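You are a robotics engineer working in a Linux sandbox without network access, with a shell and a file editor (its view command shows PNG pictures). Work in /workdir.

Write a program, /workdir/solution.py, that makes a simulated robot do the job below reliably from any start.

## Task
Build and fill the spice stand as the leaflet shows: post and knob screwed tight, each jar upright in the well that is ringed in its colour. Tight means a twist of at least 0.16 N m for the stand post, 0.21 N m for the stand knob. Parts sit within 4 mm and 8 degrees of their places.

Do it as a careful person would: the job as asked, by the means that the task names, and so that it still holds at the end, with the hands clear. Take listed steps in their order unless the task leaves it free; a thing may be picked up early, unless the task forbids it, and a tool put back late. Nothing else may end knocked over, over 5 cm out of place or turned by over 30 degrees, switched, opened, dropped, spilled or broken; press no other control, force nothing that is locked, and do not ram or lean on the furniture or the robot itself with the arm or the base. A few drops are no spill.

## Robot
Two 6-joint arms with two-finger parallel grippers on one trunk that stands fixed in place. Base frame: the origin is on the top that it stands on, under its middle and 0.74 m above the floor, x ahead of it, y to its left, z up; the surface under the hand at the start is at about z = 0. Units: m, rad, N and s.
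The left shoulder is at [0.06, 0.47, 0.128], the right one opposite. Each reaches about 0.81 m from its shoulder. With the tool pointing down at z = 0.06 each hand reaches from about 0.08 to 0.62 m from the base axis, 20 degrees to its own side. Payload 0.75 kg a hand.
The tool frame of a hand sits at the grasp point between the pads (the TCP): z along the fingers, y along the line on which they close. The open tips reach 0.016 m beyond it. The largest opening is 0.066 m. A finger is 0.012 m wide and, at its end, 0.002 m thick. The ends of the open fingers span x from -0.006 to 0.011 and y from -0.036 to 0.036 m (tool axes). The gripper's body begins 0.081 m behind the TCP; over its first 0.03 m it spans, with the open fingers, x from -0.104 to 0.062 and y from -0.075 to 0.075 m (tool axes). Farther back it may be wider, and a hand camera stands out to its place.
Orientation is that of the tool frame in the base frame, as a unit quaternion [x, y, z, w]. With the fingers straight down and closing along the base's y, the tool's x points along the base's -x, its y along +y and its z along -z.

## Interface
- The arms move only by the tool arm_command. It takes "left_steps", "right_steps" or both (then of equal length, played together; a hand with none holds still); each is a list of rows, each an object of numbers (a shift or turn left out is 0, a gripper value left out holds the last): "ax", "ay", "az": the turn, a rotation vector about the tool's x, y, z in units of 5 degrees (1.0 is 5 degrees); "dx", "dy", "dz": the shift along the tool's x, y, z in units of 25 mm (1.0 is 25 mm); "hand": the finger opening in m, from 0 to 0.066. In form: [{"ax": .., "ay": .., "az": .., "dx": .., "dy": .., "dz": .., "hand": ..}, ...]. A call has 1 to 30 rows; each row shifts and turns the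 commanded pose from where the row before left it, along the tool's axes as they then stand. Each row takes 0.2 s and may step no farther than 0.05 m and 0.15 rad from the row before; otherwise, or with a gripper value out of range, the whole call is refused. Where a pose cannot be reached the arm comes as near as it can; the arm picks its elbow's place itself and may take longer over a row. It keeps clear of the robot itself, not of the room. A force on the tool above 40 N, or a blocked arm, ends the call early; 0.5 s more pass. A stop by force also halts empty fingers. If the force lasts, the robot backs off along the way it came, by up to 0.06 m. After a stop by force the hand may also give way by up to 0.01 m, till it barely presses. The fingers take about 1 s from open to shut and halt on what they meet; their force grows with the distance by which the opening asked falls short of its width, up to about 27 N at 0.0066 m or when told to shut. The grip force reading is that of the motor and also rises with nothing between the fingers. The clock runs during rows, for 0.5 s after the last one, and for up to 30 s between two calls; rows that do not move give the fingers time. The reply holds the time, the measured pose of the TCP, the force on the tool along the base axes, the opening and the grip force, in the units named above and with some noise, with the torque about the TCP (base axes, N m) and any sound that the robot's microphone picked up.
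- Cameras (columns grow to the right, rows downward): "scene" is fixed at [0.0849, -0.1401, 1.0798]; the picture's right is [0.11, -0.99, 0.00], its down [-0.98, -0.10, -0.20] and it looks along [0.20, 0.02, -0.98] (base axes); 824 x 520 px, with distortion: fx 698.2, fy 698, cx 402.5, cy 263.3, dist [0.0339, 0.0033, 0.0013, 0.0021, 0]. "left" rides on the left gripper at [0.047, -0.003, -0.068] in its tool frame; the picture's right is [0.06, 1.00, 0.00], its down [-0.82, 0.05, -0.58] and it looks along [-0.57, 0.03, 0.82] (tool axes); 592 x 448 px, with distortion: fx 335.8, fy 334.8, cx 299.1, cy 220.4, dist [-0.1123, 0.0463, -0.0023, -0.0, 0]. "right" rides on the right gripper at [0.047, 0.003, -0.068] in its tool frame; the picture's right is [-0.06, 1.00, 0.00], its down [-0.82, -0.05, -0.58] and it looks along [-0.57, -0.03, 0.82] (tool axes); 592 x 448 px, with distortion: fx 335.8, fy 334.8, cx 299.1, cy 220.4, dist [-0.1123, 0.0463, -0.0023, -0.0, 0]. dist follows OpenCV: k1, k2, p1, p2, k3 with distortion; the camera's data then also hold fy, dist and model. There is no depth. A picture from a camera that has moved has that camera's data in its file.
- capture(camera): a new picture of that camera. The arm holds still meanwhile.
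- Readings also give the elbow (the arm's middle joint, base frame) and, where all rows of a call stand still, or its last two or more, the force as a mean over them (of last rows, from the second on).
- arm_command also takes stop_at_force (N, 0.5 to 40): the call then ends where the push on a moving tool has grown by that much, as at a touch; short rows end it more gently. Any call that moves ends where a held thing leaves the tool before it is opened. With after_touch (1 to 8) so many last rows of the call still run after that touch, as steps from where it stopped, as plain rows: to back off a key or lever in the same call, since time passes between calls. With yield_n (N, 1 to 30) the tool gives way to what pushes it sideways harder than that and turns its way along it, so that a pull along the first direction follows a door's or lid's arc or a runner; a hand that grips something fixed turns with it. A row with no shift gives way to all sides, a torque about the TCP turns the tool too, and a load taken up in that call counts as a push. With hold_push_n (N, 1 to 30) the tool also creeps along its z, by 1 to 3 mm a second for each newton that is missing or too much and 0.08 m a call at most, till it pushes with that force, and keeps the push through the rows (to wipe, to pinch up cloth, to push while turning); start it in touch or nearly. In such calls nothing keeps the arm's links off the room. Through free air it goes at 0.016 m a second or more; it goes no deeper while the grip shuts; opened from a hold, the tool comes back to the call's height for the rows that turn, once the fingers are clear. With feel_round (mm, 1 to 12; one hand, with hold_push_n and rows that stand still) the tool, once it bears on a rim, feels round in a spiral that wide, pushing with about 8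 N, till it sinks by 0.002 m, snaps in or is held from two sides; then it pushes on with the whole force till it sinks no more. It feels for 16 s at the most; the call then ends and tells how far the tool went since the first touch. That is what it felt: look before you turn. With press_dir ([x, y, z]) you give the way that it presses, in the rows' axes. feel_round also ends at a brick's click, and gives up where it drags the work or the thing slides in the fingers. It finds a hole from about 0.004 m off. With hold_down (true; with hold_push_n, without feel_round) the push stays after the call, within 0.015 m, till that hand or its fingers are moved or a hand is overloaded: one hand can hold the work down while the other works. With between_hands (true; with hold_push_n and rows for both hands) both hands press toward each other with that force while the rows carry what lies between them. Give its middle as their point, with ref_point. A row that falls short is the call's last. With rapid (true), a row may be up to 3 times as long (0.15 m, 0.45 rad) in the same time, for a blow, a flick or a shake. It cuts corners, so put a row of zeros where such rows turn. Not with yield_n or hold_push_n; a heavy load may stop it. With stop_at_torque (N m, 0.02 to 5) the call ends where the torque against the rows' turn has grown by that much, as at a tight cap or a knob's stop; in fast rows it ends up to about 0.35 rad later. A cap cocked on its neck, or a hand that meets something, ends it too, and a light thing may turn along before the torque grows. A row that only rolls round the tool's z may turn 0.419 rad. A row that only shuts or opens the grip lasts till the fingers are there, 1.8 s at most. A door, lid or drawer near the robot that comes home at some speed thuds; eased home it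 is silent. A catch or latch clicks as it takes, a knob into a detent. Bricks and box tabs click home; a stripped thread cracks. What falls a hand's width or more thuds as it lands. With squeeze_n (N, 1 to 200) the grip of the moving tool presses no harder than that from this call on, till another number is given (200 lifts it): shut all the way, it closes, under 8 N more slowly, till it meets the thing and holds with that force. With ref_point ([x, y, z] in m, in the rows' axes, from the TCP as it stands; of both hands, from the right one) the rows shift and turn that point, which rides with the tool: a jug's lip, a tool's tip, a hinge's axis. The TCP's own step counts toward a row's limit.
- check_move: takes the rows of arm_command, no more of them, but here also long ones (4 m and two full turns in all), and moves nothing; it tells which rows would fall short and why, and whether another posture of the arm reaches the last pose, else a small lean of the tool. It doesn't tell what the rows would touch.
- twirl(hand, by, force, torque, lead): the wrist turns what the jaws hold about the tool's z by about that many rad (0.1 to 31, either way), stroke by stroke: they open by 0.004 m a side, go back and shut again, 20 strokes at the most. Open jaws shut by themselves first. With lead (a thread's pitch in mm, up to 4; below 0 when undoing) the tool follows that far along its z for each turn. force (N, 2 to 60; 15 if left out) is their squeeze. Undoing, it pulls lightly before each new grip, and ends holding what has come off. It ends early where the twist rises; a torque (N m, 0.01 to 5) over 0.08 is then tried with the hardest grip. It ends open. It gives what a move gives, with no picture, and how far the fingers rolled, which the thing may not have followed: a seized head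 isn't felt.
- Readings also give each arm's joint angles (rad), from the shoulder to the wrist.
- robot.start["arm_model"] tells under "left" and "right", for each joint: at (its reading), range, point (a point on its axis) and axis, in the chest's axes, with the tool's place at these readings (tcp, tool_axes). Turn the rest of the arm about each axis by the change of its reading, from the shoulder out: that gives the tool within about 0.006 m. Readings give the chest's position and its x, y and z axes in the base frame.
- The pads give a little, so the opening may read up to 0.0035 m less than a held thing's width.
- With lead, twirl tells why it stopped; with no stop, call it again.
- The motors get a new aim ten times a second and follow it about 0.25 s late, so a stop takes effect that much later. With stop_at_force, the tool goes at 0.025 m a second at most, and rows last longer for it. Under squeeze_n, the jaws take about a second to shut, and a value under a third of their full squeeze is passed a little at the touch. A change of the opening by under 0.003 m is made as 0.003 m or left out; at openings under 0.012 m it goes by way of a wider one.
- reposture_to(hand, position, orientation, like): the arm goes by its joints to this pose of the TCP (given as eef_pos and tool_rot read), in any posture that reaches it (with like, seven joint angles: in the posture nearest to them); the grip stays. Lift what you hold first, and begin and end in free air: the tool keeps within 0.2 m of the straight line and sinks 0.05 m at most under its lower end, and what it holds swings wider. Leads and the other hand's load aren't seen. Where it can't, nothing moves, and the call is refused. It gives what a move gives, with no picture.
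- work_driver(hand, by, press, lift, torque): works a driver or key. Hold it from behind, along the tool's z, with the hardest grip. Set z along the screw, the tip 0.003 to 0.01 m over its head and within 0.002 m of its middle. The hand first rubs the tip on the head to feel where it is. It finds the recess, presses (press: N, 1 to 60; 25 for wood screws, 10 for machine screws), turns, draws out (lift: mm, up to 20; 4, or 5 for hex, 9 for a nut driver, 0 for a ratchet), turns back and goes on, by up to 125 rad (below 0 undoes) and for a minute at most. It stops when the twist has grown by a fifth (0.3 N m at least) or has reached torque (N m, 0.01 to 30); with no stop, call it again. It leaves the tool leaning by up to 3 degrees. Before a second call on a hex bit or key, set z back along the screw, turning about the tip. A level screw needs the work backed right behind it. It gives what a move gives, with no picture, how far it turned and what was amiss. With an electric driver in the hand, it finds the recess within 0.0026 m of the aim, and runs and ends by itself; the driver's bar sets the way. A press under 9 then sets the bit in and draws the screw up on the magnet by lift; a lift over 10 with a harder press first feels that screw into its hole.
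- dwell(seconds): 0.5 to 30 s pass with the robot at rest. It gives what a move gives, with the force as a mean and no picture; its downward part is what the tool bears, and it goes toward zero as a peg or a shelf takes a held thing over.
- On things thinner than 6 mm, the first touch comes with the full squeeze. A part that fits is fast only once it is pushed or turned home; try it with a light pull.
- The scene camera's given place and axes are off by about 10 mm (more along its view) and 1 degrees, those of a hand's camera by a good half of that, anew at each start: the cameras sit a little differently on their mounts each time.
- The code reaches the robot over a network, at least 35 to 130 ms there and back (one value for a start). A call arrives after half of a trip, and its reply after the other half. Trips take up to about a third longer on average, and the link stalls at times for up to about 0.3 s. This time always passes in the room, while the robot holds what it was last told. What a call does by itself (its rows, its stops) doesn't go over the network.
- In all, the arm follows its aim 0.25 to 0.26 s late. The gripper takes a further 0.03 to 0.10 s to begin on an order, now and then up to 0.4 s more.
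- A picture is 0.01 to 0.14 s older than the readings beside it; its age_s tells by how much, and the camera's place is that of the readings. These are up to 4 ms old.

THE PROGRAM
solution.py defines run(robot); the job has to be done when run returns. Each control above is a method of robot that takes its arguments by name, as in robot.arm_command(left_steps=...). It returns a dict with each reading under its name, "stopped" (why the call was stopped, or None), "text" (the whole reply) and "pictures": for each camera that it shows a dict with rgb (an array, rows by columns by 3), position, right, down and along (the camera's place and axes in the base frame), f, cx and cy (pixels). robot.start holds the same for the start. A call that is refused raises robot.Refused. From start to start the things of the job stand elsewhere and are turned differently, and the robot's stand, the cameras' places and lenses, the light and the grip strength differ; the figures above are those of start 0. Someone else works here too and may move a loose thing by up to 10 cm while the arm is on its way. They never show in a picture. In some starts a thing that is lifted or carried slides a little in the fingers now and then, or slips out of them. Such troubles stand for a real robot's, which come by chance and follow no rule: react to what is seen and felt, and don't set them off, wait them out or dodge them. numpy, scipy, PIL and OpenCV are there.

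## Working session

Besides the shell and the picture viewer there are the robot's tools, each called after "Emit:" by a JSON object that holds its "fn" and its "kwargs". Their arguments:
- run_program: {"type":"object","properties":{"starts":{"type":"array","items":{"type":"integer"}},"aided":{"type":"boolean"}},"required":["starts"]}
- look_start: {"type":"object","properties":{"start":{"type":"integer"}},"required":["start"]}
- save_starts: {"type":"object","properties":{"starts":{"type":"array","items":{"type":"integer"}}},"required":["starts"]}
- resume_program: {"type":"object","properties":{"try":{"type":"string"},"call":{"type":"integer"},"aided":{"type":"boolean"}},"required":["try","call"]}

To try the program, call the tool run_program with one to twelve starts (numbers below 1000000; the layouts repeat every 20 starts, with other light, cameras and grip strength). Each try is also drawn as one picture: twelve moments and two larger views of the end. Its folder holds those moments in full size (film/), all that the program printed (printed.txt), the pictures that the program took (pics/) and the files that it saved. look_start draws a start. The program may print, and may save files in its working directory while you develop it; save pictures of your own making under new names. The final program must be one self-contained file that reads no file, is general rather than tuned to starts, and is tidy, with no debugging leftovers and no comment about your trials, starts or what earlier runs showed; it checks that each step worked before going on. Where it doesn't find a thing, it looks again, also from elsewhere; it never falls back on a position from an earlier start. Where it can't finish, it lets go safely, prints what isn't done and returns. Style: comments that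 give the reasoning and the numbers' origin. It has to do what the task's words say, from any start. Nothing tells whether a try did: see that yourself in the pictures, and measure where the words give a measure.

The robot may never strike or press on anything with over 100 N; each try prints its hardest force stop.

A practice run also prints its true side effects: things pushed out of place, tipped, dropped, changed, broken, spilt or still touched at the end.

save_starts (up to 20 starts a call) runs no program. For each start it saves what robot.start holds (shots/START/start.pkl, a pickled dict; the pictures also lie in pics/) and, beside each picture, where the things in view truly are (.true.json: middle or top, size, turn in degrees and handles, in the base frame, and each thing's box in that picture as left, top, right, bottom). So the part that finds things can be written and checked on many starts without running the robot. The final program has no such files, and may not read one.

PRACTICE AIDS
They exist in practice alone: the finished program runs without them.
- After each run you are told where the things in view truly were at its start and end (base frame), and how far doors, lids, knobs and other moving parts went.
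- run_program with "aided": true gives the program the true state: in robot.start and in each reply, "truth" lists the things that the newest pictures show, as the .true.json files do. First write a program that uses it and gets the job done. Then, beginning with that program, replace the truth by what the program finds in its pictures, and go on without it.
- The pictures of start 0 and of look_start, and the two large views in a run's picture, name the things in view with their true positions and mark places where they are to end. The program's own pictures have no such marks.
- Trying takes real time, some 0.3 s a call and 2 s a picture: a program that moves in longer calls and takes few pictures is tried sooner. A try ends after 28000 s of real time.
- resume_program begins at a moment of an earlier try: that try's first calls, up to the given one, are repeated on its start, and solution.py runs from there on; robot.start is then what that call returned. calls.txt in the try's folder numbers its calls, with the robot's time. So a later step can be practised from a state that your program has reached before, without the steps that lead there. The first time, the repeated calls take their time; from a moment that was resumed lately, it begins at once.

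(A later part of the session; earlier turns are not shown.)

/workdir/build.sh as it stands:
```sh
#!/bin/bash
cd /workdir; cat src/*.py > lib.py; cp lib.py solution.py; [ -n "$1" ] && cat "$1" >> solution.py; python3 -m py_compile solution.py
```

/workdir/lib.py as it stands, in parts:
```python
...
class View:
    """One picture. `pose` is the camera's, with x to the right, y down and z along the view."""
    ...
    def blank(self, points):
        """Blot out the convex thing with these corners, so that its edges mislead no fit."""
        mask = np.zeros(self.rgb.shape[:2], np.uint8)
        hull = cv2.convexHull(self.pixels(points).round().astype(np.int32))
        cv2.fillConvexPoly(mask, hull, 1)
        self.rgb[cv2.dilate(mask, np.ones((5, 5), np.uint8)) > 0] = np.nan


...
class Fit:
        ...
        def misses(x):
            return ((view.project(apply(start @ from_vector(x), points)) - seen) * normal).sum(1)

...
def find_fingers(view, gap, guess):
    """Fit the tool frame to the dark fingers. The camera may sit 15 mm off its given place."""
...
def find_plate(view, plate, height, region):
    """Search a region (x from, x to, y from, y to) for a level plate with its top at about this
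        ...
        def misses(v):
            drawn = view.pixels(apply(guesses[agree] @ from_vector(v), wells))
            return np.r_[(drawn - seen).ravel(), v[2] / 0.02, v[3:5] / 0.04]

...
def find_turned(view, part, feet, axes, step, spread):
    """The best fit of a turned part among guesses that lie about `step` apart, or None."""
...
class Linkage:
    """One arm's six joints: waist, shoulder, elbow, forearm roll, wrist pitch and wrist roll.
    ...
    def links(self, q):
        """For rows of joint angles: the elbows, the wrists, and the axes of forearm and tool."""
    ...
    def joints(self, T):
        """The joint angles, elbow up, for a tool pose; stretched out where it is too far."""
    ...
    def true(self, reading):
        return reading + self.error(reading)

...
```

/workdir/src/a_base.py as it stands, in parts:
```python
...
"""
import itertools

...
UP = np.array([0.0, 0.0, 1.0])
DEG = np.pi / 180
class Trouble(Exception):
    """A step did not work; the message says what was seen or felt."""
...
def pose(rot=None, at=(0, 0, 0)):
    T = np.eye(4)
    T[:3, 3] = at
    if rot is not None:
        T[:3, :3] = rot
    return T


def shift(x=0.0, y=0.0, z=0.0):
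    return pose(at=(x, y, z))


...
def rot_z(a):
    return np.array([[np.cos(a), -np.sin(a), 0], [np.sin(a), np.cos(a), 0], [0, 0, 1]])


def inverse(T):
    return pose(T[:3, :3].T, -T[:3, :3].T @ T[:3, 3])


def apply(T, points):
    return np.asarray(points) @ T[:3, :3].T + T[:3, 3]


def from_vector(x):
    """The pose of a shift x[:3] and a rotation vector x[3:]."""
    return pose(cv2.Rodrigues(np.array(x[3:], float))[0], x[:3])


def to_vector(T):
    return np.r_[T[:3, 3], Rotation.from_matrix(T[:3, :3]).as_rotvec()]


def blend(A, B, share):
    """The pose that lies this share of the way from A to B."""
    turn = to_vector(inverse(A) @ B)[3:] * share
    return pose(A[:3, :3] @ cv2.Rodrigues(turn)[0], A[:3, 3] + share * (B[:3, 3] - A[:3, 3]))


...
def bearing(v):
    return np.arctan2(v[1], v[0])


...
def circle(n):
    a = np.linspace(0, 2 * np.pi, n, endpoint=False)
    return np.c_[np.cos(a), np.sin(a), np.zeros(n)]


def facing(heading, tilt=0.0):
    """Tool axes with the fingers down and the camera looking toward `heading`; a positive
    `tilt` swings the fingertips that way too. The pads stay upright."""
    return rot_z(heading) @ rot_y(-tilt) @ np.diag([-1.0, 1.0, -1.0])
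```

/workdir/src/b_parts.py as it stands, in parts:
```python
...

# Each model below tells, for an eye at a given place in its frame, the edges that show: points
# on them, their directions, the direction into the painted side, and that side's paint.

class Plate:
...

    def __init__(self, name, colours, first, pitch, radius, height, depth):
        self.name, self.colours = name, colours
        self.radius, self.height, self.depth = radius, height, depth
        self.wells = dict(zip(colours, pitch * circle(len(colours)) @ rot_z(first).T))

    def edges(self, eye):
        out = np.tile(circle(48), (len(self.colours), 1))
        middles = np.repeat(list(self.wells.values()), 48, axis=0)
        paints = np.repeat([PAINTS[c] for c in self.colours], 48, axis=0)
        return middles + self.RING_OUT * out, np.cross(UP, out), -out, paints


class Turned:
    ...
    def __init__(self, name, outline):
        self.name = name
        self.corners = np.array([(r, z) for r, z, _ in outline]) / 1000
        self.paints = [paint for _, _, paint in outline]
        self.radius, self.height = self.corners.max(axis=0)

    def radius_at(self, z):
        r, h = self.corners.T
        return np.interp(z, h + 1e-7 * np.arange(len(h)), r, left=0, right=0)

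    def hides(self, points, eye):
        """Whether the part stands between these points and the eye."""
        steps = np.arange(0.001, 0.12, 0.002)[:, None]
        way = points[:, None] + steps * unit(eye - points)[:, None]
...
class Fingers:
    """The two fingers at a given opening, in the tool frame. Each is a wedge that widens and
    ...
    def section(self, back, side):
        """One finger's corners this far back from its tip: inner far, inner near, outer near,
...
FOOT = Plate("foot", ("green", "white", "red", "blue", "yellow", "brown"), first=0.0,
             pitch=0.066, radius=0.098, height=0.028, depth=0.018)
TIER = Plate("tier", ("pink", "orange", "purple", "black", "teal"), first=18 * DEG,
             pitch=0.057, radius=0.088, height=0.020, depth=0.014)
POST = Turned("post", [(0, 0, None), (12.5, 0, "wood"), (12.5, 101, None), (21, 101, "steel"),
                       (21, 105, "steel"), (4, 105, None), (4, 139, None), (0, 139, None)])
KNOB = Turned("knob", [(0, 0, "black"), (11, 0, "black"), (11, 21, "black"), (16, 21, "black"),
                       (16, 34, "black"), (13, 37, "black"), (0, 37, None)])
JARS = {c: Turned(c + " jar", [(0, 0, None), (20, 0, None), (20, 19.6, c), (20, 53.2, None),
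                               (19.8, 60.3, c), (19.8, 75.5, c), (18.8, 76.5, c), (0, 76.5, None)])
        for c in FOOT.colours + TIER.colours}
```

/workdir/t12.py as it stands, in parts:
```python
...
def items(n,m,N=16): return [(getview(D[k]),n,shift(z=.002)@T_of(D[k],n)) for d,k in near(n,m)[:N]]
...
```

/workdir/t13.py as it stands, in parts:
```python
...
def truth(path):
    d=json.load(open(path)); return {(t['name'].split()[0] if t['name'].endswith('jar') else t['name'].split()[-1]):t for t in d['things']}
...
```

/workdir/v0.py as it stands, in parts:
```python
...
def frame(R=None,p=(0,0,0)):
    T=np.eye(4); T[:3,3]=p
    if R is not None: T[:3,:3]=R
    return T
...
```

```bash
cd /workdir && python3 - <<'EOF'
p='src/b_parts.py'; s=open(p).read()
s=s.replace('''# Each model below tells, for an eye at a given place in its frame, the edges that show: points
# on them, their directions, the direction into the painted side, and that side's paint.
''','''def skin_of(solids):
    """Points about 10 mm apart on the rims and sides of cylinders (radius, bottom, top)."""
    return np.vstack([r * circle(max(int(r / 0.0016), 4)) + z * UP for r, low, high in solids
                      for z in np.linspace(low, high, 2 + int((high - low) / 0.015))])


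# Each model below tells, for an eye at a given place in its frame, the edges that show: points
# on them, their directions, the direction into the painted side, and that side's paint. A part's
# `solids` are the cylinders that enclose it.
''')
s=s.replace('''    def __init__(self, name, colours, first, pitch, radius, height, depth):
        self.name, self.colours = name, colours
        self.radius, self.height, self.depth = radius, height, depth
''','''    def __init__(self, name, colours, first, pitch, radius, height, depth, stud=0.0):
        self.name, self.colours = name, colours
        self.radius, self.height, self.depth, self.stud = radius, height, depth, stud
        self.solids = [(radius, -height, 0.0), (0.004, 0.0, stud)]
        self.skin = skin_of(self.solids)
''')
s=s.replace('''        self.radius, self.height = self.corners.max(axis=0)
''','''        self.radius, self.height = self.corners.max(axis=0)
        self.solids = []
        for (r0, z0), (r1, z1) in zip(self.corners, self.corners[1:]):
            if z1 > z0 and self.solids and abs(self.solids[-1][0] - r0) < 0.001:
                self.solids[-1][2] = z1
            elif z1 > z0:
                self.solids.append([max(r0, r1), z0, z1])
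        self.skin = skin_of(self.solids)
''')
s=s.replace("height=0.028, depth=0.018)","height=0.028, depth=0.018, stud=0.016)")
s=s.replace('''    def edges(self, eye):
        found = []
        for side in (1, -1):''','''    def wedge(self, side):
        return np.vstack([self.section(back, side) for back in np.arange(0, 0.07, 0.006)])

    def edges(self, eye):
        found = []
        for side in (1, -1):''')
open(p,'w').write(s)
EOF
cat > src/e_room.py <<'EOF'
# ---------------------------------------------------------------------------------------------
# Keeping clear

def box(*spans):
    """Points at most 15 mm apart on the faces of a box with these spans in x, y and z."""
    points = np.array(list(itertools.product(
        *(np.linspace(a, b, 2 + int(abs(b - a) / 0.015)) for a, b in spans))))
    return points[(points[:, :, None] == np.array(spans)).any(axis=(1, 2))]


# The fingers' rail, the hand camera, the housing opposite it, and the wrist, in the tool frame.
GRIPPER_BODY = np.vstack([box((-0.027, 0.027), (-0.075, 0.075), (-0.110, -0.081)),
                          box((0.036, 0.065), (-0.014, 0.014), (-0.110, -0.070)),
                          box((-0.104, -0.045), (-0.026, 0.026), (-0.143, -0.099)),
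                          skin_of([(0.04, -0.21, -0.14)])[::4]])


def hand_skin(gap, held=None, in_hand=None):
    """Points on the gripper at this opening and on the part that it holds, in the tool frame."""
    points = [GRIPPER_BODY]
    for side in (1, -1):
        points += [Fingers(gap).wedge(side),
                   box((-0.029, 0.029), (side * gap / 2, side * (gap / 2 + 0.029)), (-0.08, -0.066))]
    return np.vstack(points + ([apply(in_hand, held.skin)] if held else []))


class Room:
    """Where the parts were last seen, and how near a hand would come to anything."""
    TRAY_FLOOR, TRAY_RIM = 0.004, 0.020

    def __init__(self, shoulders):
        self.places = {}
        # The camera's pole and the arms' bases.
        self.fixtures = [(np.eye(4), [(0.06, 0.0, 1.2)])]
        self.fixtures += [(shift(x, y), [(0.11, 0.0, 0.05), (0.08, 0.0, 0.19)])
                          for x, y, _ in shoulders]

    def clearance(self, points, floor, ignore=()):
        """For each row of points, their least distance from the things in the room."""
        # The work space ends at the back of the table, where the leaflet leans.
        x, z = points[..., 0], points[..., 2]
        least = np.minimum(z - floor, 0.9 * (0.51 + 0.45 * z - x)).min(axis=-1)
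        low, high = points.reshape(-1, 3).min(axis=0), points.reshape(-1, 3).max(axis=0)
        things = [(T, part.solids) for part, T in self.places.items() if part not in ignore]
        for T, solids in things + self.fixtures:
            for radius, bottom, top in solids:
                ends = apply(T, [bottom * UP, top * UP])
                if ((ends.min(axis=0) - high).max() < radius + 0.04
                        and (low - ends.max(axis=0)).max() < radius + 0.04):
                    off = points - T[:3, 3]
                    up = off @ T[:3, 2]
                    out = np.sqrt(np.maximum((off * off).sum(axis=-1) - up ** 2, 0)) - radius
                    beyond = np.maximum(bottom - up, up - top)
                    distance = np.where((out > 0) & (beyond > 0), np.hypot(out, beyond),
                                        np.maximum(out, beyond))
                    least = np.minimum(least, distance.min(axis=-1))
        return least


EOF
cat > src/f_arm.py <<'EOF'
# ---------------------------------------------------------------------------------------------
# Moving an arm

class Arm:
    """One arm, moved in true joint angles and true poses of the tool."""
    OPEN = 0.066
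    REACH = 0.592   # Shoulder to wrist; nearer to the full 0.606 the joints no longer follow.
    MARGIN = 0.018  # Kept on fast moves, where the tool strays by up to 15 mm.

    def __init__(self, robot, side, linkage, room):
        self.robot, self.side, self.linkage, self.room = robot, side, linkage, room
        self.read(robot.start)
        self.command = self.reading
        # Friction leaves each joint short of its command: by the first row when it has turned
        # backward, by the second when forward. Both are learnt from every move.
        self.lead = np.array([[-0.003, -0.020, -0.005, -0.003, -0.003, -0.003],
                              [0.003, 0.004, 0.003, 0.003, 0.003, 0.003]])
        self.given_mount = inverse(self.tool()) @ View(robot.start["pictures"][side]).pose
        self.mount = self.given_mount
        self.held, self.in_hand = None, None
        self.chance = np.random.default_rng(0)

    def read(self, reply):
        # The third reading is no joint, and the left arm's rolls count the other way round.
        signs = (-1, 1, 1, -1, 1, -1) if self.side == "left" else 1
        self.reading = np.delete(reply[self.side + "_joint angles"], 2) * signs
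        self.gap = reply[self.side + "_finger_gap"]
        self.reply = reply

    def q(self):
        return self.linkage.true(self.reading)

    def tool(self):
        return self.linkage.tool(self.q())

    def look(self):
        """A picture from the hand's camera, at its true pose and with the fingers blotted out."""
        view = View(self.robot.capture(camera=self.side)["pictures"][self.side])
        view.reading = self.linkage.joints(view.pose @ inverse(self.given_mount))
        view.tool = self.linkage.tool(self.linkage.true(view.reading))
        view.pose = view.tool @ self.mount
        view.whole = view.rgb.copy()
        for side in (1, -1):
            view.blank(apply(view.tool, Fingers(self.gap).wedge(side)))
        return view

    def clearance(self, q, skin=None, floor=Room.TRAY_RIM, ignore=()):
        """For rows of joint angles, how near the hand and forearm come to anything; negative
        too where the posture is out of the arm's range."""
        q = np.atleast_2d(q)
        skin = hand_skin(self.gap, self.held, self.in_hand) if skin is None else skin
        elbow, wrist, _, axes = self.linkage.links(q)
        hand = (wrist + Linkage.HAND * axes[:, :, 2])[:, None] + skin @ axes.transpose(0, 2, 1)
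        forearm = wrist[:, None] + np.linspace(0, 0.7, 8)[:, None] * (elbow - wrist)[:, None]
        least = np.minimum(self.room.clearance(hand, floor, ignore),
                           self.room.clearance(forearm, floor) - 0.04)
        return np.where(self.in_range(q), least, -1.0)

    def in_range(self, q):
        q = np.atleast_2d(q)
        elbow, wrist, _, _ = self.linkage.links(q)
        # A wall may stand close beside the shoulder: the elbow doesn't swing out past it.
        return ((q >= Linkage.LOW).all(axis=1) & (q <= Linkage.HIGH).all(axis=1)
                & (np.linalg.norm(wrist - self.linkage.shoulder, axis=1) <= self.REACH)
                & (abs(elbow[:, 1]) <= abs(self.linkage.shoulder[1]) + 0.05))

    @staticmethod
    def sweep(a, b):
        """About how far the hand's farthest corner travels between two postures."""
        return np.linalg.norm((b - a) * (0.5, 0.5, 0.4, 0.2, 0.22, 0.11), axis=-1)

    def between(self, a, b, step):
        return np.linspace(a, b, 2 + int(self.sweep(a, b) / step))[1:]

    def line(self, start, end, step):
        """Joint angles along the straight line between two poses of the tool."""
        way = to_vector(inverse(start) @ end)
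        n = 1 + int(max(np.linalg.norm(way[:3]), 0.15 * np.linalg.norm(way[3:])) / step)
        return np.array([self.linkage.joints(blend(start, end, (i + 1) / n)) for i in range(n)])

    def route(self, goal):
        """The corners of a clear way to a posture: straight, or over one or two chance points."""
        start, skin = self.q(), hand_skin(self.gap, self.held, self.in_hand)
        ends = self.clearance([start, goal], skin)

        def clear(a, b):
            q = self.between(a, b, 0.012)
            # The margin may be as small as it is at either end, and grows away from there.
            need = np.minimum(ends[0] + 0.3 * self.sweep(start, q), ends[1] + 0.3 * self.sweep(q, goal))
            return (self.clearance(q, skin) >= np.minimum(need - 0.002, self.MARGIN)).all()

        if clear(start, goal):
            return [goal]
        firsts, lasts, ways = [], [], []
        for attempt in range(600):
            T = self.linkage.tool(start + self.chance.choice([0, 0, 0.3, 0.5, 0.7, 1, 1]) * (goal - start))
            aside = self.chance.normal(size=3) * (0.03 + attempt / 4000)
            via = self.linkage.joints(shift(aside[0], aside[1], 1.5 * abs(aside[2])) @ T)
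            if self.clearance(via, skin)[0] < self.MARGIN:
                continue
            first, last = clear(start, via), clear(via, goal)
            if first and last:
                ways.append([via])
            elif first:
                ways += [[via, other] for other in lasts[-3:] if clear(via, other)]
                firsts.append(via)
            elif last:
                ways += [[other, via] for other in firsts[-3:] if clear(other, via)]
                lasts.append(via)
            if len(ways) >= 4:
                break
        if not ways:
            raise Trouble(f"the {self.side} arm found no clear way")
        return min(ways, key=lambda w: self.sweep(np.array([start] + w), np.array(w + [goal])).sum()) + [goal]

    def send(self, rows, **options):
        """Play rows; tells why they were stopped, or None."""
        for i in range(0, len(rows), 30):
            self.read(self.robot.arm_command(**{self.side + "_steps": rows[i:i + 30]}, **options))
            if self.reply["stopped"]:
                self.command = self.reading
                break
        return self.reply["stopped"]

    def rows_to(self, command):
        """Rows that take the commanded pose to that of these joint angles."""
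        start, end = self.linkage.tool(self.command), self.linkage.tool(command)
        way = to_vector(inverse(start) @ end)
        n = 1 + int(max(np.linalg.norm(way[:3]) / 0.048, np.linalg.norm(way[3:]) / 0.145))
        self.command, rows = command, []
        for i in range(n):
            move = blend(start, end, i / n)[:3, :3].T @ (end[:3, 3] - start[:3, 3]) / n
            rows.append(dict(zip(("dx", "dy", "dz", "ax", "ay", "az"),
                                 np.r_[move / 0.025, way[3:] / n / (5 * DEG)].tolist())))
        return rows

    def follow(self, path, free=True, **options):
        """Lead the joints through these angles, a row each. `free` says that nothing is touched
        on the way, so that what the joints fall short by is their friction."""
        at, way, rows = self.reading, np.zeros(6), []
        for q in path:
            aim = self.linkage.reading(q)
            moves = abs(aim - at) > 0.0015  # One step of the encoders.
            way = np.where(moves, np.sign(aim - at), way)
            at = np.where(moves, aim, at)
            rows += self.rows_to(np.where(moves, aim + np.where(way > 0, *self.lead[::-1]), self.command))
        before = self.reading
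        stopped = self.send(rows, **options)
        LOG.append((self.side, before, self.reading, self.command, at, way, self.lead.copy(), free, self.held is not None))
        if free and not stopped:
            lag = self.command - self.reading
            self.lead = np.array([np.where(way < 0, lag, np.minimum(self.lead[0], lag)),
                                  np.where(way > 0, lag, np.maximum(self.lead[1], lag))])
        return stopped

    def travel(self, T):
        """Go to a pose by a clear way."""
        for corner in self.route(self.linkage.joints(T)):
            stopped = self.follow(self.between(self.q(), corner, 0.035))
            if stopped:
                raise Trouble(f"the {self.side} arm was stopped on its way: {stopped}")

    def slide(self, T, step=0.006, **options):
        """Go slowly along a straight line."""
        return self.follow(self.line(self.tool(), T, step), **options)

    def settle(self, T, within=0.001, point=(0, 0, 0), tries=8):
        """Nudge the joints till a point of the tool is this near to its place, seen from above."""
        q = self.linkage.joints(T)
        for i in range(tries):
            now = self.tool()
            off = apply(now, point) - apply(T, point)
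            if (max(np.hypot(off[0], off[1]), abs(off[2]) / 2) < within
                    and np.linalg.norm(to_vector(inverse(T) @ now)[3:]) < 15 * within):
                STAT.append(i)
                return True
            self.follow([q])
        STAT.append(99)
        return False

    def grip(self, gap, **options):
        self.send([{"hand": gap}, {}], **options)


LOG, STAT = [], []

EOF
cat > src/g_job.py <<'EOF'
# ---------------------------------------------------------------------------------------------
# The job

class Job:
    def __init__(self, robot):
        self.robot = robot
        shoulders = {"left": (0.06, 0.47, 0.128), "right": (0.06, -0.47, 0.128)}
        self.room = Room(shoulders.values())
        self.places = self.room.places
        self.arms = [Arm(robot, side, Linkage(at), self.room) for side, at in shoulders.items()]
        self.scene_fix = np.eye(4)

    def park(self, arm):
        x, y, _ = arm.linkage.shoulder
        arm.travel(pose(facing(0), (x + 0.19, y, 0.27)))

    def scene(self):
        view = View(self.robot.capture(camera="scene")["pictures"]["scene"])
        view.pose = self.scene_fix @ view.pose
        return view

    def viewpoint(self, arm, target, heading, slant, distance):
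        """The tool's pose from which its camera sees the target just short of the fingertips,
        looking toward `heading` and `slant` from the vertical."""
        axes = facing(heading, slant - 27 * DEG)
        sight = rot_z(heading) @ (np.sin(slant), 0, -np.cos(slant))
        return pose(axes, target - distance * sight - axes @ arm.mount[:3, 3])

    def calibrate(self, arm, foot_spread):
        foot = self.places[FOOT]
        outward = bearing(foot[:3, 3] - arm.linkage.shoulder)
        options = [self.viewpoint(arm, foot[:3, 3], outward + turn * DEG, slant * DEG, distance)
                   for turn in range(-150, 151, 25) for slant in (10, 22, 34, 46, 58) for distance in (0.23, 0.29, 0.35)]
        q = np.array([arm.linkage.joints(T) for T in options])
        q = q[(arm.clearance(q) > 0.05) & (np.array([T[2, 3] for T in options]) > 0.15)]
        chosen = [q[arm.sweep(q, np.median(q, axis=0)).argmin()]]
        while len(chosen) < 9:
            chosen.append(q[np.min([arm.sweep(q, c) for c in chosen], axis=0).argmax()])
        views, mounts = [], []
        while chosen:
            arm.travel(arm.linkage.tool(chosen.pop(int(arm.sweep(np.array(chosen), arm.q()).argmin()))))
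            views.append(arm.look())
            mounts.append(to_vector(inverse(arm.linkage.tool(arm.reading)) @ views[-1].pose))
        steady = copy.copy(views[0])
        steady.rgb, steady.pose = np.mean([v.whole for v in views], axis=0), arm.given_mount
        fingers = find_fingers(steady, arm.gap, np.eye(4))
        mount = inverse(fingers.pose) @ arm.given_mount
        arm.given_mount = from_vector(np.mean(mounts, axis=0))
        sightings = []
        for view in views:
            reading = arm.linkage.joints(view.pose @ inverse(arm.given_mount))
            view.rgb, view.pose = view.whole, arm.linkage.tool(reading) @ mount
            x, y = foot[:2, 3]
            fit = find_plate(view, FOOT, FOOT.height, (x - 0.18, x + 0.18, y - 0.18, y + 0.18))
            if fit.hits > 120:
                fit.pose = inverse(view.pose) @ fit.pose
                sightings.append((reading, fit))
        arm.mount, self.places[FOOT], misses = calibrate(arm.linkage, mount, sightings, foot, foot_spread)
        print(arm.side, len(q), fingers.hits, [f.hits for _, f in sightings], misses.round(1), (arm.linkage.offsets / DEG).round(1), to_vector(self.places[FOOT]).round(4))

    def begin(self):
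        for arm in self.arms:
            self.park(arm)
        view = self.scene()
        seen = find_plate(view, FOOT, FOOT.height, (0.1, 0.6, -0.4, 0.4)).pose
        self.places[FOOT] = pose(rot_z(bearing(seen[:, 0])), (*seen[:2, 3], FOOT.height))
        for arm, spread in zip(self.arms[::-1], (0.02, 0.003)):
            self.calibrate(arm, spread)
            self.park(arm)
        self.scene_fix = shift(*(self.places[FOOT] - seen)[:3, 3])
        view.pose = self.scene_fix @ view.pose
        tier = find_plate(view, TIER, 0.024, (0.1, 0.6, -0.7, 0.0)).pose
        self.places[TIER] = pose(rot_z(bearing(tier[:, 0])), (*tier[:2, 3], 0.024))
        feet, axes = standing((0.1, 0.55, -0.65, 0.55), 0.004, 0.004)
        for part in list(JARS.values()) + [POST, KNOB]:
            keep = self.room.clearance(feet[:, None] + 0.01 * UP, -1) > 0.005
            fit = find_turned(view, part, feet[keep], axes[keep], 0.004, [.01, .01, .001, .001, .001, 1e-6])
            if fit:
                self.places[part] = fit.pose
            print(part.name, fit and fit.pose[:3, 3].round(3), fit and round(fit.share, 2))


def standing(region, height, step):
    x, y = np.meshgrid(np.arange(*region[:2], step), np.arange(*region[2:], step))
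    feet = np.c_[x.ravel(), y.ravel(), np.full(x.size, height)]
    return feet, 0 * feet + UP


EOF
sed -i 's/^import itertools/import copy\nimport itertools/' src/a_base.py
cat > x1.py <<'EOF'
import pickle
def tru(job,name):
    return [t for t in job.truth.values() if name in t['name']][0]
class Spy:
    def __init__(s,robot): s.robot=robot; s.start=robot.start; s.Refused=robot.Refused; s.truth={}; s.note(robot.start); s.n=0
    def note(s,r):
        for t in r.get('truth',[]): s.truth[t['name']]=t
    def __getattr__(s,n):
        def f(**k):
            r=getattr(s.robot,n)(**k); s.note(r); s.n+=1; return r
        return f
    def of(s,name): return [t for k,t in s.truth.items() if name in k][0]
def run(robot):
    np.set_printoptions(precision=4, suppress=True, linewidth=200)
    robot=Spy(robot); job=Job(robot)
    try:
        job.begin()
        print({k:t['centre'] for k,t in robot.truth.items()})
        rng=np.random.default_rng(1)
        for arm in job.arms:
            n=0
            while n<14:
                sx,sy,_=arm.linkage.shoulder; a=rng.uniform(0.1,1.2)*-np.sign(sy); r=rng.uniform(0.25,0.6)
                T=pose(facing(a+rng.uniform(-1.5,1.5),rng.uniform(0,0.3)),(sx+r*np.cos(a),sy+r*np.sin(a),rng.uniform(0.16,0.24)))
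                if arm.clearance(arm.line(T,shift(z=-0.04)@T,0.01)).min()<0.02 or arm.clearance(arm.linkage.joints(T))<0.02: continue
                n+=1; arm.travel(T); e0=arm.tool()[:3,3]-T[:3,3]; arm.settle(T,0.001); e1=arm.tool()[:3,3]-T[:3,3]
                T=shift(z=-0.03)@T; arm.slide(T); e2=arm.tool()[:3,3]-T[:3,3]; arm.settle(T,0.001)
                T=shift(z=0.03)@T; arm.slide(T); e3=arm.tool()[:3,3]-T[:3,3]
                print(arm.side,round(r,2),(e0*1000).round(1),(e1*1000).round(1),(e2*1000).round(1),(e3*1000).round(1),STAT[-2:])
            job.park(arm)
    finally:
        pickle.dump(LOG,open('log.pkl','wb'))
EOF
./build.sh x1.py
```

```text
(no output)
```

Emit:
{"fn": "run_program", "kwargs": {"starts": [0,9,16], "aided": true}}

```text
start 0: the program crashed; ended at 38 s after 19 calls; force stops 0; side effects: none; picture: runs/006_start0/film.png
truly, at the start (base frame, m): spice stand foot middle [0.332, -0.112, 0.022], turned -86.0 degrees; spice tier middle [0.34, -0.457, 0.014], turned -69.0 degrees; green oregano jar middle [0.322, 0.128, 0.042], turned -6.0 degrees; white sea salt jar middle [0.247, 0.2, 0.042], turned 1.0 degrees; red paprika jar middle [0.397, 0.056, 0.042], turned 8.0 degrees; blue thyme jar middle [0.322, 0.272, 0.042], turned 15.0 degrees; yellow mustard jar middle [0.397, 0.2, 0.042], turned -6.0 degrees; brown cumin jar middle [0.247, 0.056, 0.042], turned 1.0 degrees; orange cayenne jar middle [0.247, 0.272, 0.042], turned 8.0 degrees; purple sage jar middle [0.322, 0.056, 0.042], turned 15.0 degrees; black allspice jar middle [0.247, 0.128, 0.042], turned -6.0 degrees; teal parsley jar middle [0.397, 0.272, 0.042], turned 1.0 degrees; pink ginger jar middle [0.322, 0.2, 0.042], turned 8.0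 degrees; stand post middle [0.404, -0.321, 0.074], turned -94.0 degrees; stand knob middle [0.294, -0.314, 0.023], turned -94.0 degrees; pale blue jar tray middle [0.322, 0.164, 0.006], turned -90.0 degrees
truly, at the end (base frame, m): spice stand foot middle [0.332, -0.112, 0.022], turned -86.0 degrees; spice tier middle [0.34, -0.457, 0.014], turned -69.0 degrees; green oregano jar middle [0.322, 0.128, 0.042], turned -6.0 degrees; white sea salt jar middle [0.247, 0.2, 0.042], turned 1.0 degrees; red paprika jar middle [0.397, 0.056, 0.042], turned 8.0 degrees; blue thyme jar middle [0.322, 0.272, 0.042], turned 15.0 degrees; yellow mustard jar middle [0.397, 0.2, 0.042], turned -6.0 degrees; brown cumin jar middle [0.247, 0.056, 0.042], turned 1.0 degrees; orange cayenne jar middle [0.247, 0.272, 0.042], turned 8.0 degrees; purple sage jar middle [0.322, 0.056, 0.042], turned 15.0 degrees; black allspice jar middle [0.247, 0.128, 0.042], turned -6.0 degrees; teal parsley jar middle [0.397, 0.272, 0.042], turned 1.0 degrees; pink ginger jar middle [0.322, 0.2, 0.042], turned 8.0 degrees; stand post middle [0.404, -0.321, 0.074], turned -94.0 degrees; stand knob middle [0.294, -0.314, 0.023], turned -94.0 degrees; spice leaflet middle [0.604, -0.095, 0.133], turned -86.0 degrees
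Traceback (most recent call last):
  File "solution.py", line 988, in run
    job.begin()
    ~~~~~~~~~^^
  File "solution.py", line 951, in begin
    self.calibrate(arm, spread)
    ~~~~~~~~~~~~~~^^^^^^^^^^^^^
  File "solution.py", line 924, in calibrate
    arm.travel(arm.linkage.tool(chosen.pop(int(arm.sweep(np.array(chosen), arm.q()).argmin()))))
    ~~~~~~~~~~^^^^^^^^^^^^^^^^^^^^^^^^^^^^^^^^^^^^^^^^^^^^^^^^^^^^^^^^^^^^^^^^^^^^^^^^^^^^^^^^^^
  File "solution.py", line 855, in travel
    for corner in self.route(self.linkage.joints(T)):
                  ~~~~~~~~~~^^^^^^^^^^^^^^^^^^^^^^^^
  File "solution.py", line 810, in route
    raise Trouble(f"the {self.side} arm found no clear way")
<run_path>.Trouble: the right arm found no clear way

start 9: the program crashed; ended at 283 s after 190 calls; force stops 0; side effects: none; picture: runs/006_start9/film.png
truly, at the start (base frame, m): spice stand foot middle [0.332, -0.112, 0.022], turned -86.0 degrees; spice tier middle [0.339, -0.449, 0.014], turned -64.0 degrees; green oregano jar middle [0.332, 0.162, 0.042], turned 1.0 degrees; white sea salt jar middle [0.249, 0.225, 0.042], turned 8.0 degrees; red paprika jar middle [0.415, 0.099, 0.042], turned 15.0 degrees; blue thyme jar middle [0.315, 0.305, 0.042], turned 22.0 degrees; yellow mustard jar middle [0.398, 0.242, 0.042], turned 1.0 degrees; brown cumin jar middle [0.266, 0.082, 0.042], turned 8.0 degrees; orange cayenne jar middle [0.241, 0.296, 0.042], turned 15.0 degrees; purple sage jar middle [0.34, 0.09, 0.042], turned 22.0 degrees; black allspice jar middle [0.257, 0.153, 0.042], turned 1.0 degrees; teal parsley jar middle [0.39, 0.313, 0.042], turned 8.0 degrees; pink ginger jar middle [0.323, 0.233, 0.042], turned 15.0 degrees; stand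 post middle [0.392, -0.308, 0.074], turned -89.0 degrees; stand knob middle [0.282, -0.31, 0.023], turned -89.0 degrees; pale blue jar tray middle [0.328, 0.197, 0.006], turned -83.0 degrees
truly, at the end (base frame, m): spice stand foot middle [0.332, -0.112, 0.022], turned -86.0 degrees; spice tier middle [0.339, -0.449, 0.014], turned -64.0 degrees; green oregano jar middle [0.332, 0.162, 0.042], turned 1.0 degrees; white sea salt jar middle [0.249, 0.225, 0.042], turned 8.0 degrees; red paprika jar middle [0.415, 0.099, 0.042], turned 15.0 degrees; blue thyme jar middle [0.315, 0.305, 0.042], turned 22.0 degrees; yellow mustard jar middle [0.398, 0.242, 0.042], turned 1.0 degrees; brown cumin jar middle [0.266, 0.082, 0.042], turned 8.0 degrees; orange cayenne jar middle [0.241, 0.296, 0.042], turned 15.0 degrees; purple sage jar middle [0.34, 0.09, 0.042], turned 22.0 degrees; black allspice jar middle [0.257, 0.153, 0.042], turned 1.0 degrees; teal parsley jar middle [0.39, 0.313, 0.042], turned 8.0 degrees; pink ginger jar middle [0.323, 0.233, 0.042], turned 15.0 degrees; stand post middle [0.392, -0.308, 0.074], turned -89.0 degrees; stand knob middle [0.282, -0.31, 0.023], turned -89.0 degrees; spice leaflet middle [0.596, -0.086, 0.133], turned -87.0 degrees
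0.09, 0.042], 'black allspice jar': [0.257, 0.153, 0.042], 'teal parsley jar': [0.39, 0.313, 0.042], 'pink ginger jar': [0.323, 0.233, 0.042], 'stand post': [0.392, -0.308, 0.074], 'stand knob': [0.282, -0.31, 0.023], 'pale blue jar tray': [0.328, 0.197, 0.006], 'cream parts tray': [0.339, -0.409, 0.01], 'spice leaflet': [0.596, -0.086, 0.133]}
left 0.44 [-3.  -4.2  4.4] [ 0.6 -0.4 -1.4] [ 0.4 -0.8  1.3] [ 0.1 -1.7 -3.5] [4, 0]
left 0.3 [-1.7 -0.6 -0.1] [0.1 0.1 0.7] [ 1.  -1.8  0.1] [-0.4  0.8  1.9] [2, 3]
left 0.35 [ 2.3  1.5 -1.2] [-0.4  0.1 -0.1] [ 1.2 -0.6  1.7] [-0.4  0.2 -2.2] [2, 3]
left 0.44 [0.7 0.2 1.6] [0.7 0.2 1.6] [ 1.9 -0.4 -5. ] [-1.8 -0.1  2.6] [0, 2]
left 0.29 [-2.2  1.3  3.9] [ 0.1 -0.5  0.3] [-0.9  0.8  0.6] [-0.3 -0.6  0.7] [5, 1]
left 0.43 [-0.8 -1.2 -1.1] [-0.7  0.  -0.4] [-0.2  1.   0.8] [-0.5  0.4  1.8] [6, 2]
left 0.53 [ 1.8  1.1 -0.6] [ 0.  -0.3 -0.2] [-0.  -0.5  0.5] [-1.4 -0.6 -0.1] [4, 0]
left 0.25 [-1.7  1.7  4.1] [ 0.6  0.3 -1.8] [-0.9 -1.3 -0.9] [-0.9  0.7 -0.5] [2, 4]
left 0.33 [ 0.5 -1.3  1.1] [ 0.1 -0.1  0.5] [1.4 2.1 1.3] [-0.   0.5 -1.2] [4, 1]
left 0.42 [-0.5 -1.9  0.8] [ 0.7  0.4 -0.5] [ 0.2  0.5 -0.8] [ 1.  -0.8 -2.9] [2, 0]
left 0.34 [2.7 3.1 1.3] [ 0.5 -0.4  0. ] [ 1.7 -0.1 -1.3] [-0.8 -1.5  0.8] [4, 4]
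left 0.31 [-1.8 -0.  -0.5] [ 0.7 -0.   0.2] [ 0.3 -0.5  2.7] [-0.6 -0.1 -1.8] [2, 1]
left 0.29 [-0.6 -0.1 -0.1] [-0.6 -0.1 -0.1] [ 0.2 -0.1 -0.1] [0.6 2.  1.7] [0, 0]
left 0.4 [ 0.7  0.2 -1. ] [ 0.7  0.2 -1. ] [-0.4 -1.7  2.1] [ 0.4 -0.7 -2.3] [0, 2]
right 0.28 [-4.7 11.9  2.7] [ 1.2 -2.8  0.7] [ 0.4 -0.7 -2.5] [ 0.1  3.2 -1. ] [99, 3]
right 0.38 [-7.3 29.4 22.8] [ 0.2  0.6 -0.1] [-2.4 -4.5  4.9] [-1.7  4.8 -0.2] [7, 2]
right 0.54 [ 34.5 -48.4  20.6] [9.2 4.9 9.9] [-34.8 -34.  -28.6] [7.1 6.8 3.9] [99, 99]
Traceback (most recent call last):
  File "solution.py", line 997, in run
    n+=1; arm.travel(T); e0=arm.tool()[:3,3]-T[:3,3]; arm.settle(T,0.001); e1=arm.tool()[:3,3]-T[:3,3]
          ~~~~~~~~~~^^^
  File "solution.py", line 855, in travel
    for corner in self.route(self.linkage.joints(T)):
                  ~~~~~~~~~~^^^^^^^^^^^^^^^^^^^^^^^^
  File "solution.py", line 810, in route
    raise Trouble(f"the {self.side} arm found no clear way")
<run_path>.Trouble: the right arm found no clear way

start 16: the program crashed; ended at 3 s after 1 calls; force stops 0; side effects: none; picture: runs/006_start16/film.png
truly, at the start (base frame, m): spice stand foot middle [0.332, -0.012, 0.022], turned -86.0 degrees; spice tier middle [0.354, -0.366, 0.014], turned -64.0 degrees; green oregano jar middle [0.337, 0.267, 0.042], turned -6.0 degrees; white sea salt jar middle [0.262, 0.339, 0.042], turned 1.0 degrees; red paprika jar middle [0.412, 0.196, 0.042], turned 8.0 degrees; blue thyme jar middle [0.336, 0.411, 0.042], turned 15.0 degrees; yellow mustard jar middle [0.412, 0.34, 0.042], turned -6.0 degrees; brown cumin jar middle [0.262, 0.195, 0.042], turned 1.0 degrees; orange cayenne jar middle [0.261, 0.411, 0.042], turned 8.0 degrees; purple sage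 jar middle [0.337, 0.195, 0.042], turned 15.0 degrees; black allspice jar middle [0.262, 0.267, 0.042], turned -6.0 degrees; teal parsley jar middle [0.411, 0.412, 0.042], turned 1.0 degrees; pink ginger jar middle [0.337, 0.339, 0.042], turned 8.0 degrees; stand post middle [0.407, -0.225, 0.074], turned -89.0 degrees; stand knob middle [0.297, -0.227, 0.023], turned -89.0 degrees; pale blue jar tray middle [0.337, 0.303, 0.006], turned -90.0 degrees
truly, at the end (base frame, m): spice stand foot middle [0.332, -0.012, 0.022], turned -86.0 degrees; spice tier middle [0.354, -0.366, 0.014], turned -64.0 degrees; green oregano jar middle [0.337, 0.267, 0.042], turned -6.0 degrees; white sea salt jar middle [0.262, 0.339, 0.042], turned 1.0 degrees; red paprika jar middle [0.412, 0.196, 0.042], turned 8.0 degrees; blue thyme jar middle [0.336, 0.411, 0.042], turned 15.0 degrees; yellow mustard jar middle [0.412, 0.34, 0.042], turned -6.0 degrees; brown cumin jar middle [0.262, 0.195, 0.042], turned 1.0 degrees; orange cayenne jar middle [0.261, 0.411, 0.042], turned 8.0 degrees; purple sage jar middle [0.337, 0.195, 0.042], turned 15.0 degrees; black allspice jar middle [0.262, 0.267, 0.042], turned -6.0 degrees; teal parsley jar middle [0.411, 0.412, 0.042], turned 1.0 degrees; pink ginger jar middle [0.337, 0.339, 0.042], turned 8.0 degrees; stand post middle [0.407, -0.225, 0.074], turned -89.0 degrees; stand knob middle [0.297, -0.227, 0.023], turned -89.0 degrees; pale blue jar tray middle [0.337, 0.303, 0.006], turned -90.0 degrees
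Traceback (most recent call last):
  File "solution.py", line 988, in run
    job.begin()
    ~~~~~~~~~^^
  File "solution.py", line 946, in begin
    self.park(arm)
    ~~~~~~~~~^^^^^
  File "solution.py", line 898, in park
    arm.travel(pose(facing(0), (x + 0.19, y, 0.27)))
    ~~~~~~~~~~^^^^^^^^^^^^^^^^^^^^^^^^^^^^^^^^^^^^^^
  File "solution.py", line 855, in travel
    for corner in self.route(self.linkage.joints(T)):
                  ~~~~~~~~~~^^^^^^^^^^^^^^^^^^^^^^^^
  File "solution.py", line 810, in route
    raise Trouble(f"the {self.side} arm found no clear way")
<run_path>.Trouble: the right arm found no clear way
```

```bash
cd /workdir && head -20 runs/006_start9/printed.txt | cut -c1-220; cat runs/006_start0/printed.txt | head; python3 - <<'EOF'
import pickle,numpy as np
np.set_printoptions(precision=0,suppress=True,linewidth=200)
L=pickle.load(open('runs/006_start9/log.pkl','rb'))
for l in L:
    if l[0]=='right': print(l[2]*1000,(l[3]-l[2])*1000,(l[2]-l[4])*1000,l[5])
EOF
```

```text
right 112 99 [252, 283, 269, 249, 267, 288, 253, 202, 256] [0.9 0.9 0.8 0.5 0.9 0.6 1.3 1.1 0.8] [ 0.2  0.2 -0.   0.9 -3.1 -0.5] [ 0.3386 -0.109   0.0281 -0.      0.     -1.4985]
left 12 92 [231, 256, 283, 269, 288, 264, 165, 133, 253] [0.8 0.9 0.6 1.2 0.3 0.7 0.9 1.1 0.9] [ 1.4  0.5 -0.2 -0.8  3.7  1.9] [ 0.3326 -0.1075  0.0281 -0.      0.     -1.4907]
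green jar [0.328 0.166 0.004] 0.83
white jar [0.242 0.225 0.004] 0.82
red jar [0.412 0.104 0.004] 0.6
blue jar [0.31  0.309 0.004] 0.76
yellow jar [0.393 0.247 0.004] 0.83
brown jar [0.264 0.086 0.004] 0.81
pink jar [0.319 0.238 0.004] 0.8
orange jar [0.236 0.3   0.004] 0.8
purple jar [0.338 0.094 0.004] 0.75
black jar [0.254 0.156 0.004] 0.93
teal jar [0.384 0.319 0.004] 0.83
post [ 0.395 -0.302  0.004] 0.94
knob [ 0.285 -0.306  0.004] 0.97
{'spice stand foot': [0.332, -0.112, 0.022], 'spice tier': [0.339, -0.449, 0.014], 'green oregano jar': [0.332, 0.162, 0.042], 'white sea salt jar': [0.249, 0.225, 0.042], 'red paprika jar': [0.415, 0.099, 0.042], 'blue 
left 0.44 [-3.  -4.2  4.4] [ 0.6 -0.4 -1.4] [ 0.4 -0.8  1.3] [ 0.1 -1.7 -3.5] [4, 0]
left 0.3 [-1.7 -0.6 -0.1] [0.1 0.1 0.7] [ 1.  -1.8  0.1] [-0.4  0.8  1.9] [2, 3]
left 0.35 [ 2.3  1.5 -1.2] [-0.4  0.1 -0.1] [ 1.2 -0.6  1.7] [-0.4  0.2 -2.2] [2, 3]
left 0.44 [0.7 0.2 1.6] [0.7 0.2 1.6] [ 1.9 -0.4 -5. ] [-1.8 -0.1  2.6] [0, 2]
Traceback (most recent call last):
  File "solution.py", line 988, in run
    job.begin()
    ~~~~~~~~~^^
  File "solution.py", line 951, in begin
    self.calibrate(arm, spread)
[ -33. -564. 1937.   23. 1752.  -26.] [ 30.  -2.   1. -26.  -2.  23.] [-33. -18.   2.  23.  -1. -26.] [-1. -1.  1. -1. -1. -1.]
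[  269.  -463.  2267.   559.  1155. -1318.] [ 17.  15.   3. -14. -13.  10.] [ 13. -11.  -2.  17.  12.  13.] [ 1.  1.  1.  1. -1. -1.]
[  513.    16.  1761.   325.  1304. -1410.] [ 12.  22. -26. -17.  11.  13.] [ 5. -7. 21. -8. -8. -3.] [ 1.  1. -1. -1.  1. -1.]
[  421.   370.  1119.   318.  1745. -1808.] [  5.  14. -14. -13.   5.  -1.] [  7.   9. -12.  -4.   6.  14.] [-1.  1. -1. -1.  1. -1.]
[ 1016.   244.  1276.  -166.  1370. -2562.] [  7. -11.  -3.  -8.   3.  -3.] [  5.   9.   6.  -5. -17.   2.] [ 1. -1.  1. -1. -1. -1.]
[ 963.  243. 1449.   -9. 1531.   10.] [  2. -14.   2.   0.   8.   7.] [ 2.  2. -5. -8. -3. 16.] [-1. -1.  1.  1.  1.  1.]
[1337.  288. 1093. -133. 1770. 1632.] [  6.  21. -23.   1.  11.  29.] [  1.  -7.   8.  -9.  -3. -22.] [ 1.  1. -1. -1.  1.  1.]
[1068.  749.  665.  -58. 1843. 2700.] [ -4.  -6.  23.   7. -12.  32.] [  6.  27. -46.  -6.  23.  -3.] [-1.  1. -1.  1.  1.  1.]
[  876.   770.   644.    61.  1850. -2712.] [  1. -47.  64.  -1. -31.  16.] [ -5.  34. -40.   8.  19. -19.] [-1. -1.  1.  1. -1. -1.]
[1340. -323. 1962. -232. 1299.  634.] [ 60. -85.  96. -29. -33. 305.] [ -54.   38.  -32.   28.    2. -273.] [ 1. -1.  1. -1. -1.  1.]
[ 237. -375. 1696.  -96. 1806.   19.] [-239. -260.  262.   80.  -11.    5.] [ 240.  175. -238.  -81.   -1.   11.] [-1. -1. -1.  1.  1. -1.]
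[ 599. -412. 2039. -262. 1381.  998.] [ -35. -230.  234.   44.    1.  190.] [ 95. -30.  28. -72. -34. 116.] [ 1. -1.  1. -1. -1.  1.]
[ 405. -192. 1976. -192. 1482.  813.] [-141. -197.  269.   83.  -66.   74.] [-99. 191. -35.  -2.  67. -69.] [-1.  1. -1.  1.  1. -1.]
[ 536. -377. 2040. -164. 1372.  918.] [ -68. -236.  241.   57.  -24.  154.] [ 32.   6.  29.  26. -43.  36.] [ 1. -1.  1.  1. -1.  1.]
[ 476. -380. 2019. -206. 1398.  852.] [-113. -239.  233.   60.   -7.  105.] [-28.   3.   8. -16. -17. -30.] [-1. -1. -1. -1.  1. -1.]
[ 513. -382. 2016. -192. 1415.  894.] [ -77. -240.  228.   62.   -8.  142.] [ 9.  1.  5. -2.  0. 12.] [ 1. -1. -1.  1.  1.  1.]
[ 489. -382. 2009. -187. 1417.  869.] [ -99. -240.  230.   60.  -10.  118.] [-15.   0.  -2.   3.   2. -13.] [-1.  0. -1.  1.  0. -1.]
[ 503. -382. 2007. -185. 1405.  880.] [ -77. -240.  245.   55.  -14.  145.] [ -1.   0.  -4.   5. -10.  -2.] [ 1.  0.  1. -1. -1.  1.]
[ 508. -382. 2011. -187. 1410.  883.] [ -82. -240.  245.   52.   -3.  144.] [ 5.  0. -0.  3. -5.  1.] [ 0.  0.  1. -1.  1.  1.]
[ 499. -384. 2011. -199. 1415.  895.] [ -94. -238.  245.   62.   -4.  132.] [-5. -2.  0. -9.  0. 12.] [-1.  0.  0. -1.  1.  0.]
[ 506. -360. 2101. -202. 1319.  915.] [ -79. -209.  247.   68.  -20.  131.] [ 2. 12. -2. -7.  6. 14.] [ 1.  1.  1.  1. -1.  1.]
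[ 494. -372. 2107. -190. 1306.  895.] [ -84. -240.  242.   64.  -12.  125.] [-10.  -0.   4.   5.  -7.  -6.] [-1. -1.  1.  1. -1. -1.]
[ 494. -372. 2103. -188. 1318.  895.] [ -70. -240.  230.   55.   -8.  137.] [-10.   0.   0.   7.   5.  -6.] [ 1.  0. -1. -1.  1.  1.]
[ 506. -374. 2101. -195. 1316.  895.] [ -72. -238.  232.   55.  -15.  143.] [ 2. -2. -2. -0.  3. -6.] [ 1.  0.  0. -1. -1.  1.]
[ 510. -380. 2012. -185. 1408.  876.] [ -90. -243.  229.   58.   -2.  131.] [ 6.  3.  1.  6. -7. -6.] [-1. -1. -1.  1.  1. -1.]
[ 353.  -42. 1658.  -84. 1400.  377.] [-178. -216.  315.   73. -110.   39.] [ 87.   7. -86. -15.  95.  92.] [-1.  1. -1.  1. -1. -1.]
[ 283.  -45. 1724.  -72. 1302.  307.] [-195. -247.  335.   76. -106.   16.] [ 17.   4. -20.  -3.  -3.  22.] [-1. -1.  1.  1. -1. -1.]
[ 262.  -58. 1754.  -66. 1395.  279.] [-191. -237.  324.   73.  -91.   22.] [-4. -9. 10.  3. 90. -6.] [-1. -1.  1.  1.  1. -1.]
[ 353.  -56. 1754.  -80. 1306.  370.] [-160. -209.  305.   66. -107.   58.] [ 87.  -7.  10. -11.   1.  85.] [ 1.  1. -1. -1. -1.  1.]
[ 271.  -44. 1731.  -72. 1304.  293.] [-197. -213.  317.   75. -105.   13.] [  5.   5. -13.  -3.  -2.   8.] [-1.  1. -1.  1.  0. -1.]
[ 264.  -44. 1737.  -68. 1302.  281.] [-195. -242.  331.   74. -103.   17.] [-2.  5. -7.  1. -2. -4.] [-1. -1.  1.  1.  0. -1.]
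[ 288.  -49. 1747.  -68. 1311.  312.] [-182. -242.  328.   74.  -97.   30.] [22. -0.  3.  0.  6. 27.] [ 1. -1.  1.  0.  1.  1.]
[ 265.  -51. 1747.  -65. 1299.  283.] [-194. -240.  314.   71. -100.   19.] [-1. -2.  3.  3. -6. -2.] [-1.  0. -1.  0. -1. -1.]
[ 257.  -45. 1824.  -73. 1223.  293.] [-186. -200.  329.   69. -116.   28.] [ -8. -13.  -1.  -3.  16.   3.] [ 0.  1.  1. -1. -1.  1.]
[ 264.  -31. 1826.  -75. 1210.  291.] [-180. -201.  327.   78. -120.   18.] [-2.  1.  2. -4.  3.  1.] [ 1.  1.  0.  1. -1. -1.]
[ 264.  -30. 1827.  -72. 1203.  286.] [-178. -202.  326.   78. -116.   23.] [-2.  1.  1. -1. -4. -5.] [ 1.  0.  0.  1. -1.  0.]
[ 276.  -49. 1744.  -63. 1307.  293.] [-189. -242.  314.   71.  -98.   16.] [10. -0.  0.  7.  2.  7.] [ 1. -1. -1.  1.  1.  0.]
[ 616.  846.  258.   35. 2054. -571.] [ -89. -365.  701.   93. -370.  -96.] [-100.  165. -388.  -22.  272.  112.] [ 1.  1. -1.  1.  1. -1.]
[ 707.  506. 1031.   51. 1578. -668.] [ -79. -190.  316.   99. -167. -111.] [  -9. -175.  385.   -6. -204.   15.] [ 1. -1.  1.  1. -1. -1.]
[ 716.  853.  272.   59. 1981. -693.] [ -79. -362.  690.   96. -366. -102.] [  -0.  172. -374.    2.  199.  -10.] [ 1.  1. -1.  1.  1. -1.]
[ 717.  515. 1012.   31. 1590. -560.] [ -80. -195.  324.   95. -174.  -95.] [   1. -166.  366.  -26. -192.  123.] [ 0. -1.  1. -1. -1.  1.]
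[ 717.  862.  260.   58. 1984. -682.] [ -80. -376.  709.   95. -376. -103.] [   0.  181. -386.    1.  202.    1.] [ 0.  1. -1.  1.  1. -1.]
[ 717.  494. 1045.   54. 1562. -686.] [ -80. -188.  310.   99. -156.  -99.] [   0. -187.  399.   -4. -220.   -4.] [ 0. -1.  1.  0. -1.  0.]
[ 719.  867.  253.   65. 1997. -677.] [ -82. -374.  703.   91. -371. -101.] [   2.  186. -393.    8.  215.    6.] [ 0.  1. -1.  1.  1.  1.]
[ 621.  480. 1051.   45. 1564. -674.] [ -99. -173.  297.  103. -154. -112.] [ -95. -201.  405.  -12. -218.    9.] [-1. -1.  1. -1. -1. -1.]
[ 709.  871.  251.   70. 1995. -689.] [ -72. -362.  692.   90. -367. -106.] [  -7.  190. -395.   13.  213.   -6.] [ 1.  1. -1.  1.  1. -1.]
[ 716.  440. 1253.   44. 1424. -682.] [ -73. -155.  247.  101. -137. -112.] [   1. -207.  445.  -12. -230.   10.] [ 1. -1.  1. -1. -1.  1.]
[ 717.  710.  639.   58. 1738. -707.] [ -74. -217.  416.   99. -221.  -97.] [   1.   63. -169.    2.   84.  -15.] [ 0.  1. -1.  1.  1. -1.]
[ 717.  632.  902.   56. 1606. -693.] [ -74. -202.  322.   99. -173.  -97.] [  0. -15.  94.   0. -48.  -1.] [ 0. -1.  1. -1. -1.  1.]
[ 717.  639.  791.   58. 1663. -693.] [ -74. -194.  339.   97. -183.  -97.] [  0.  -8. -17.   2.   9.   0.] [ 0.  1. -1.  0.  1.  0.]
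[ 717.  637.  796.   58. 1658. -693.] [ -74. -183.  351.   95. -187.  -97.] [  0. -10. -12.   2.   4.   0.] [ 0.  1.  1. -1. -1.  0.]
[ 716.  635.  826.   58. 1644. -695.] [ -73. -171.  333.   93. -177.  -95.] [ -1. -12.  18.   2. -10.  -2.] [ 0.  1.  1. -1. -1.  0.]
[ 716.  653.  805.   51. 1660. -689.] [ -73. -176.  336.   98. -183.  -98.] [ 0.  6. -3. -5.  6.  3.] [ 0.  1. -1. -1.  1.  1.]
[ 714.  654.  787.   56. 1663. -691.] [ -71. -209.  358.   99. -193.  -99.] [ -2.   7. -21.   0.   9.   1.] [ 0. -1.  1.  1. -1. -1.]
[ 716.  651.  813.   56. 1646. -691.] [ -71. -212.  353.   99. -185.  -99.] [-0.  4.  5.  0. -8.  0.] [ 1. -1.  1.  0. -1.  0.]
[ 716.  773.  463.   61. 1869. -688.] [ -71. -268.  519.   94. -271.  -93.] [   0.   92. -183.    5.   87.   -5.] [ 0.  1. -1.  0.  1.  1.]
```

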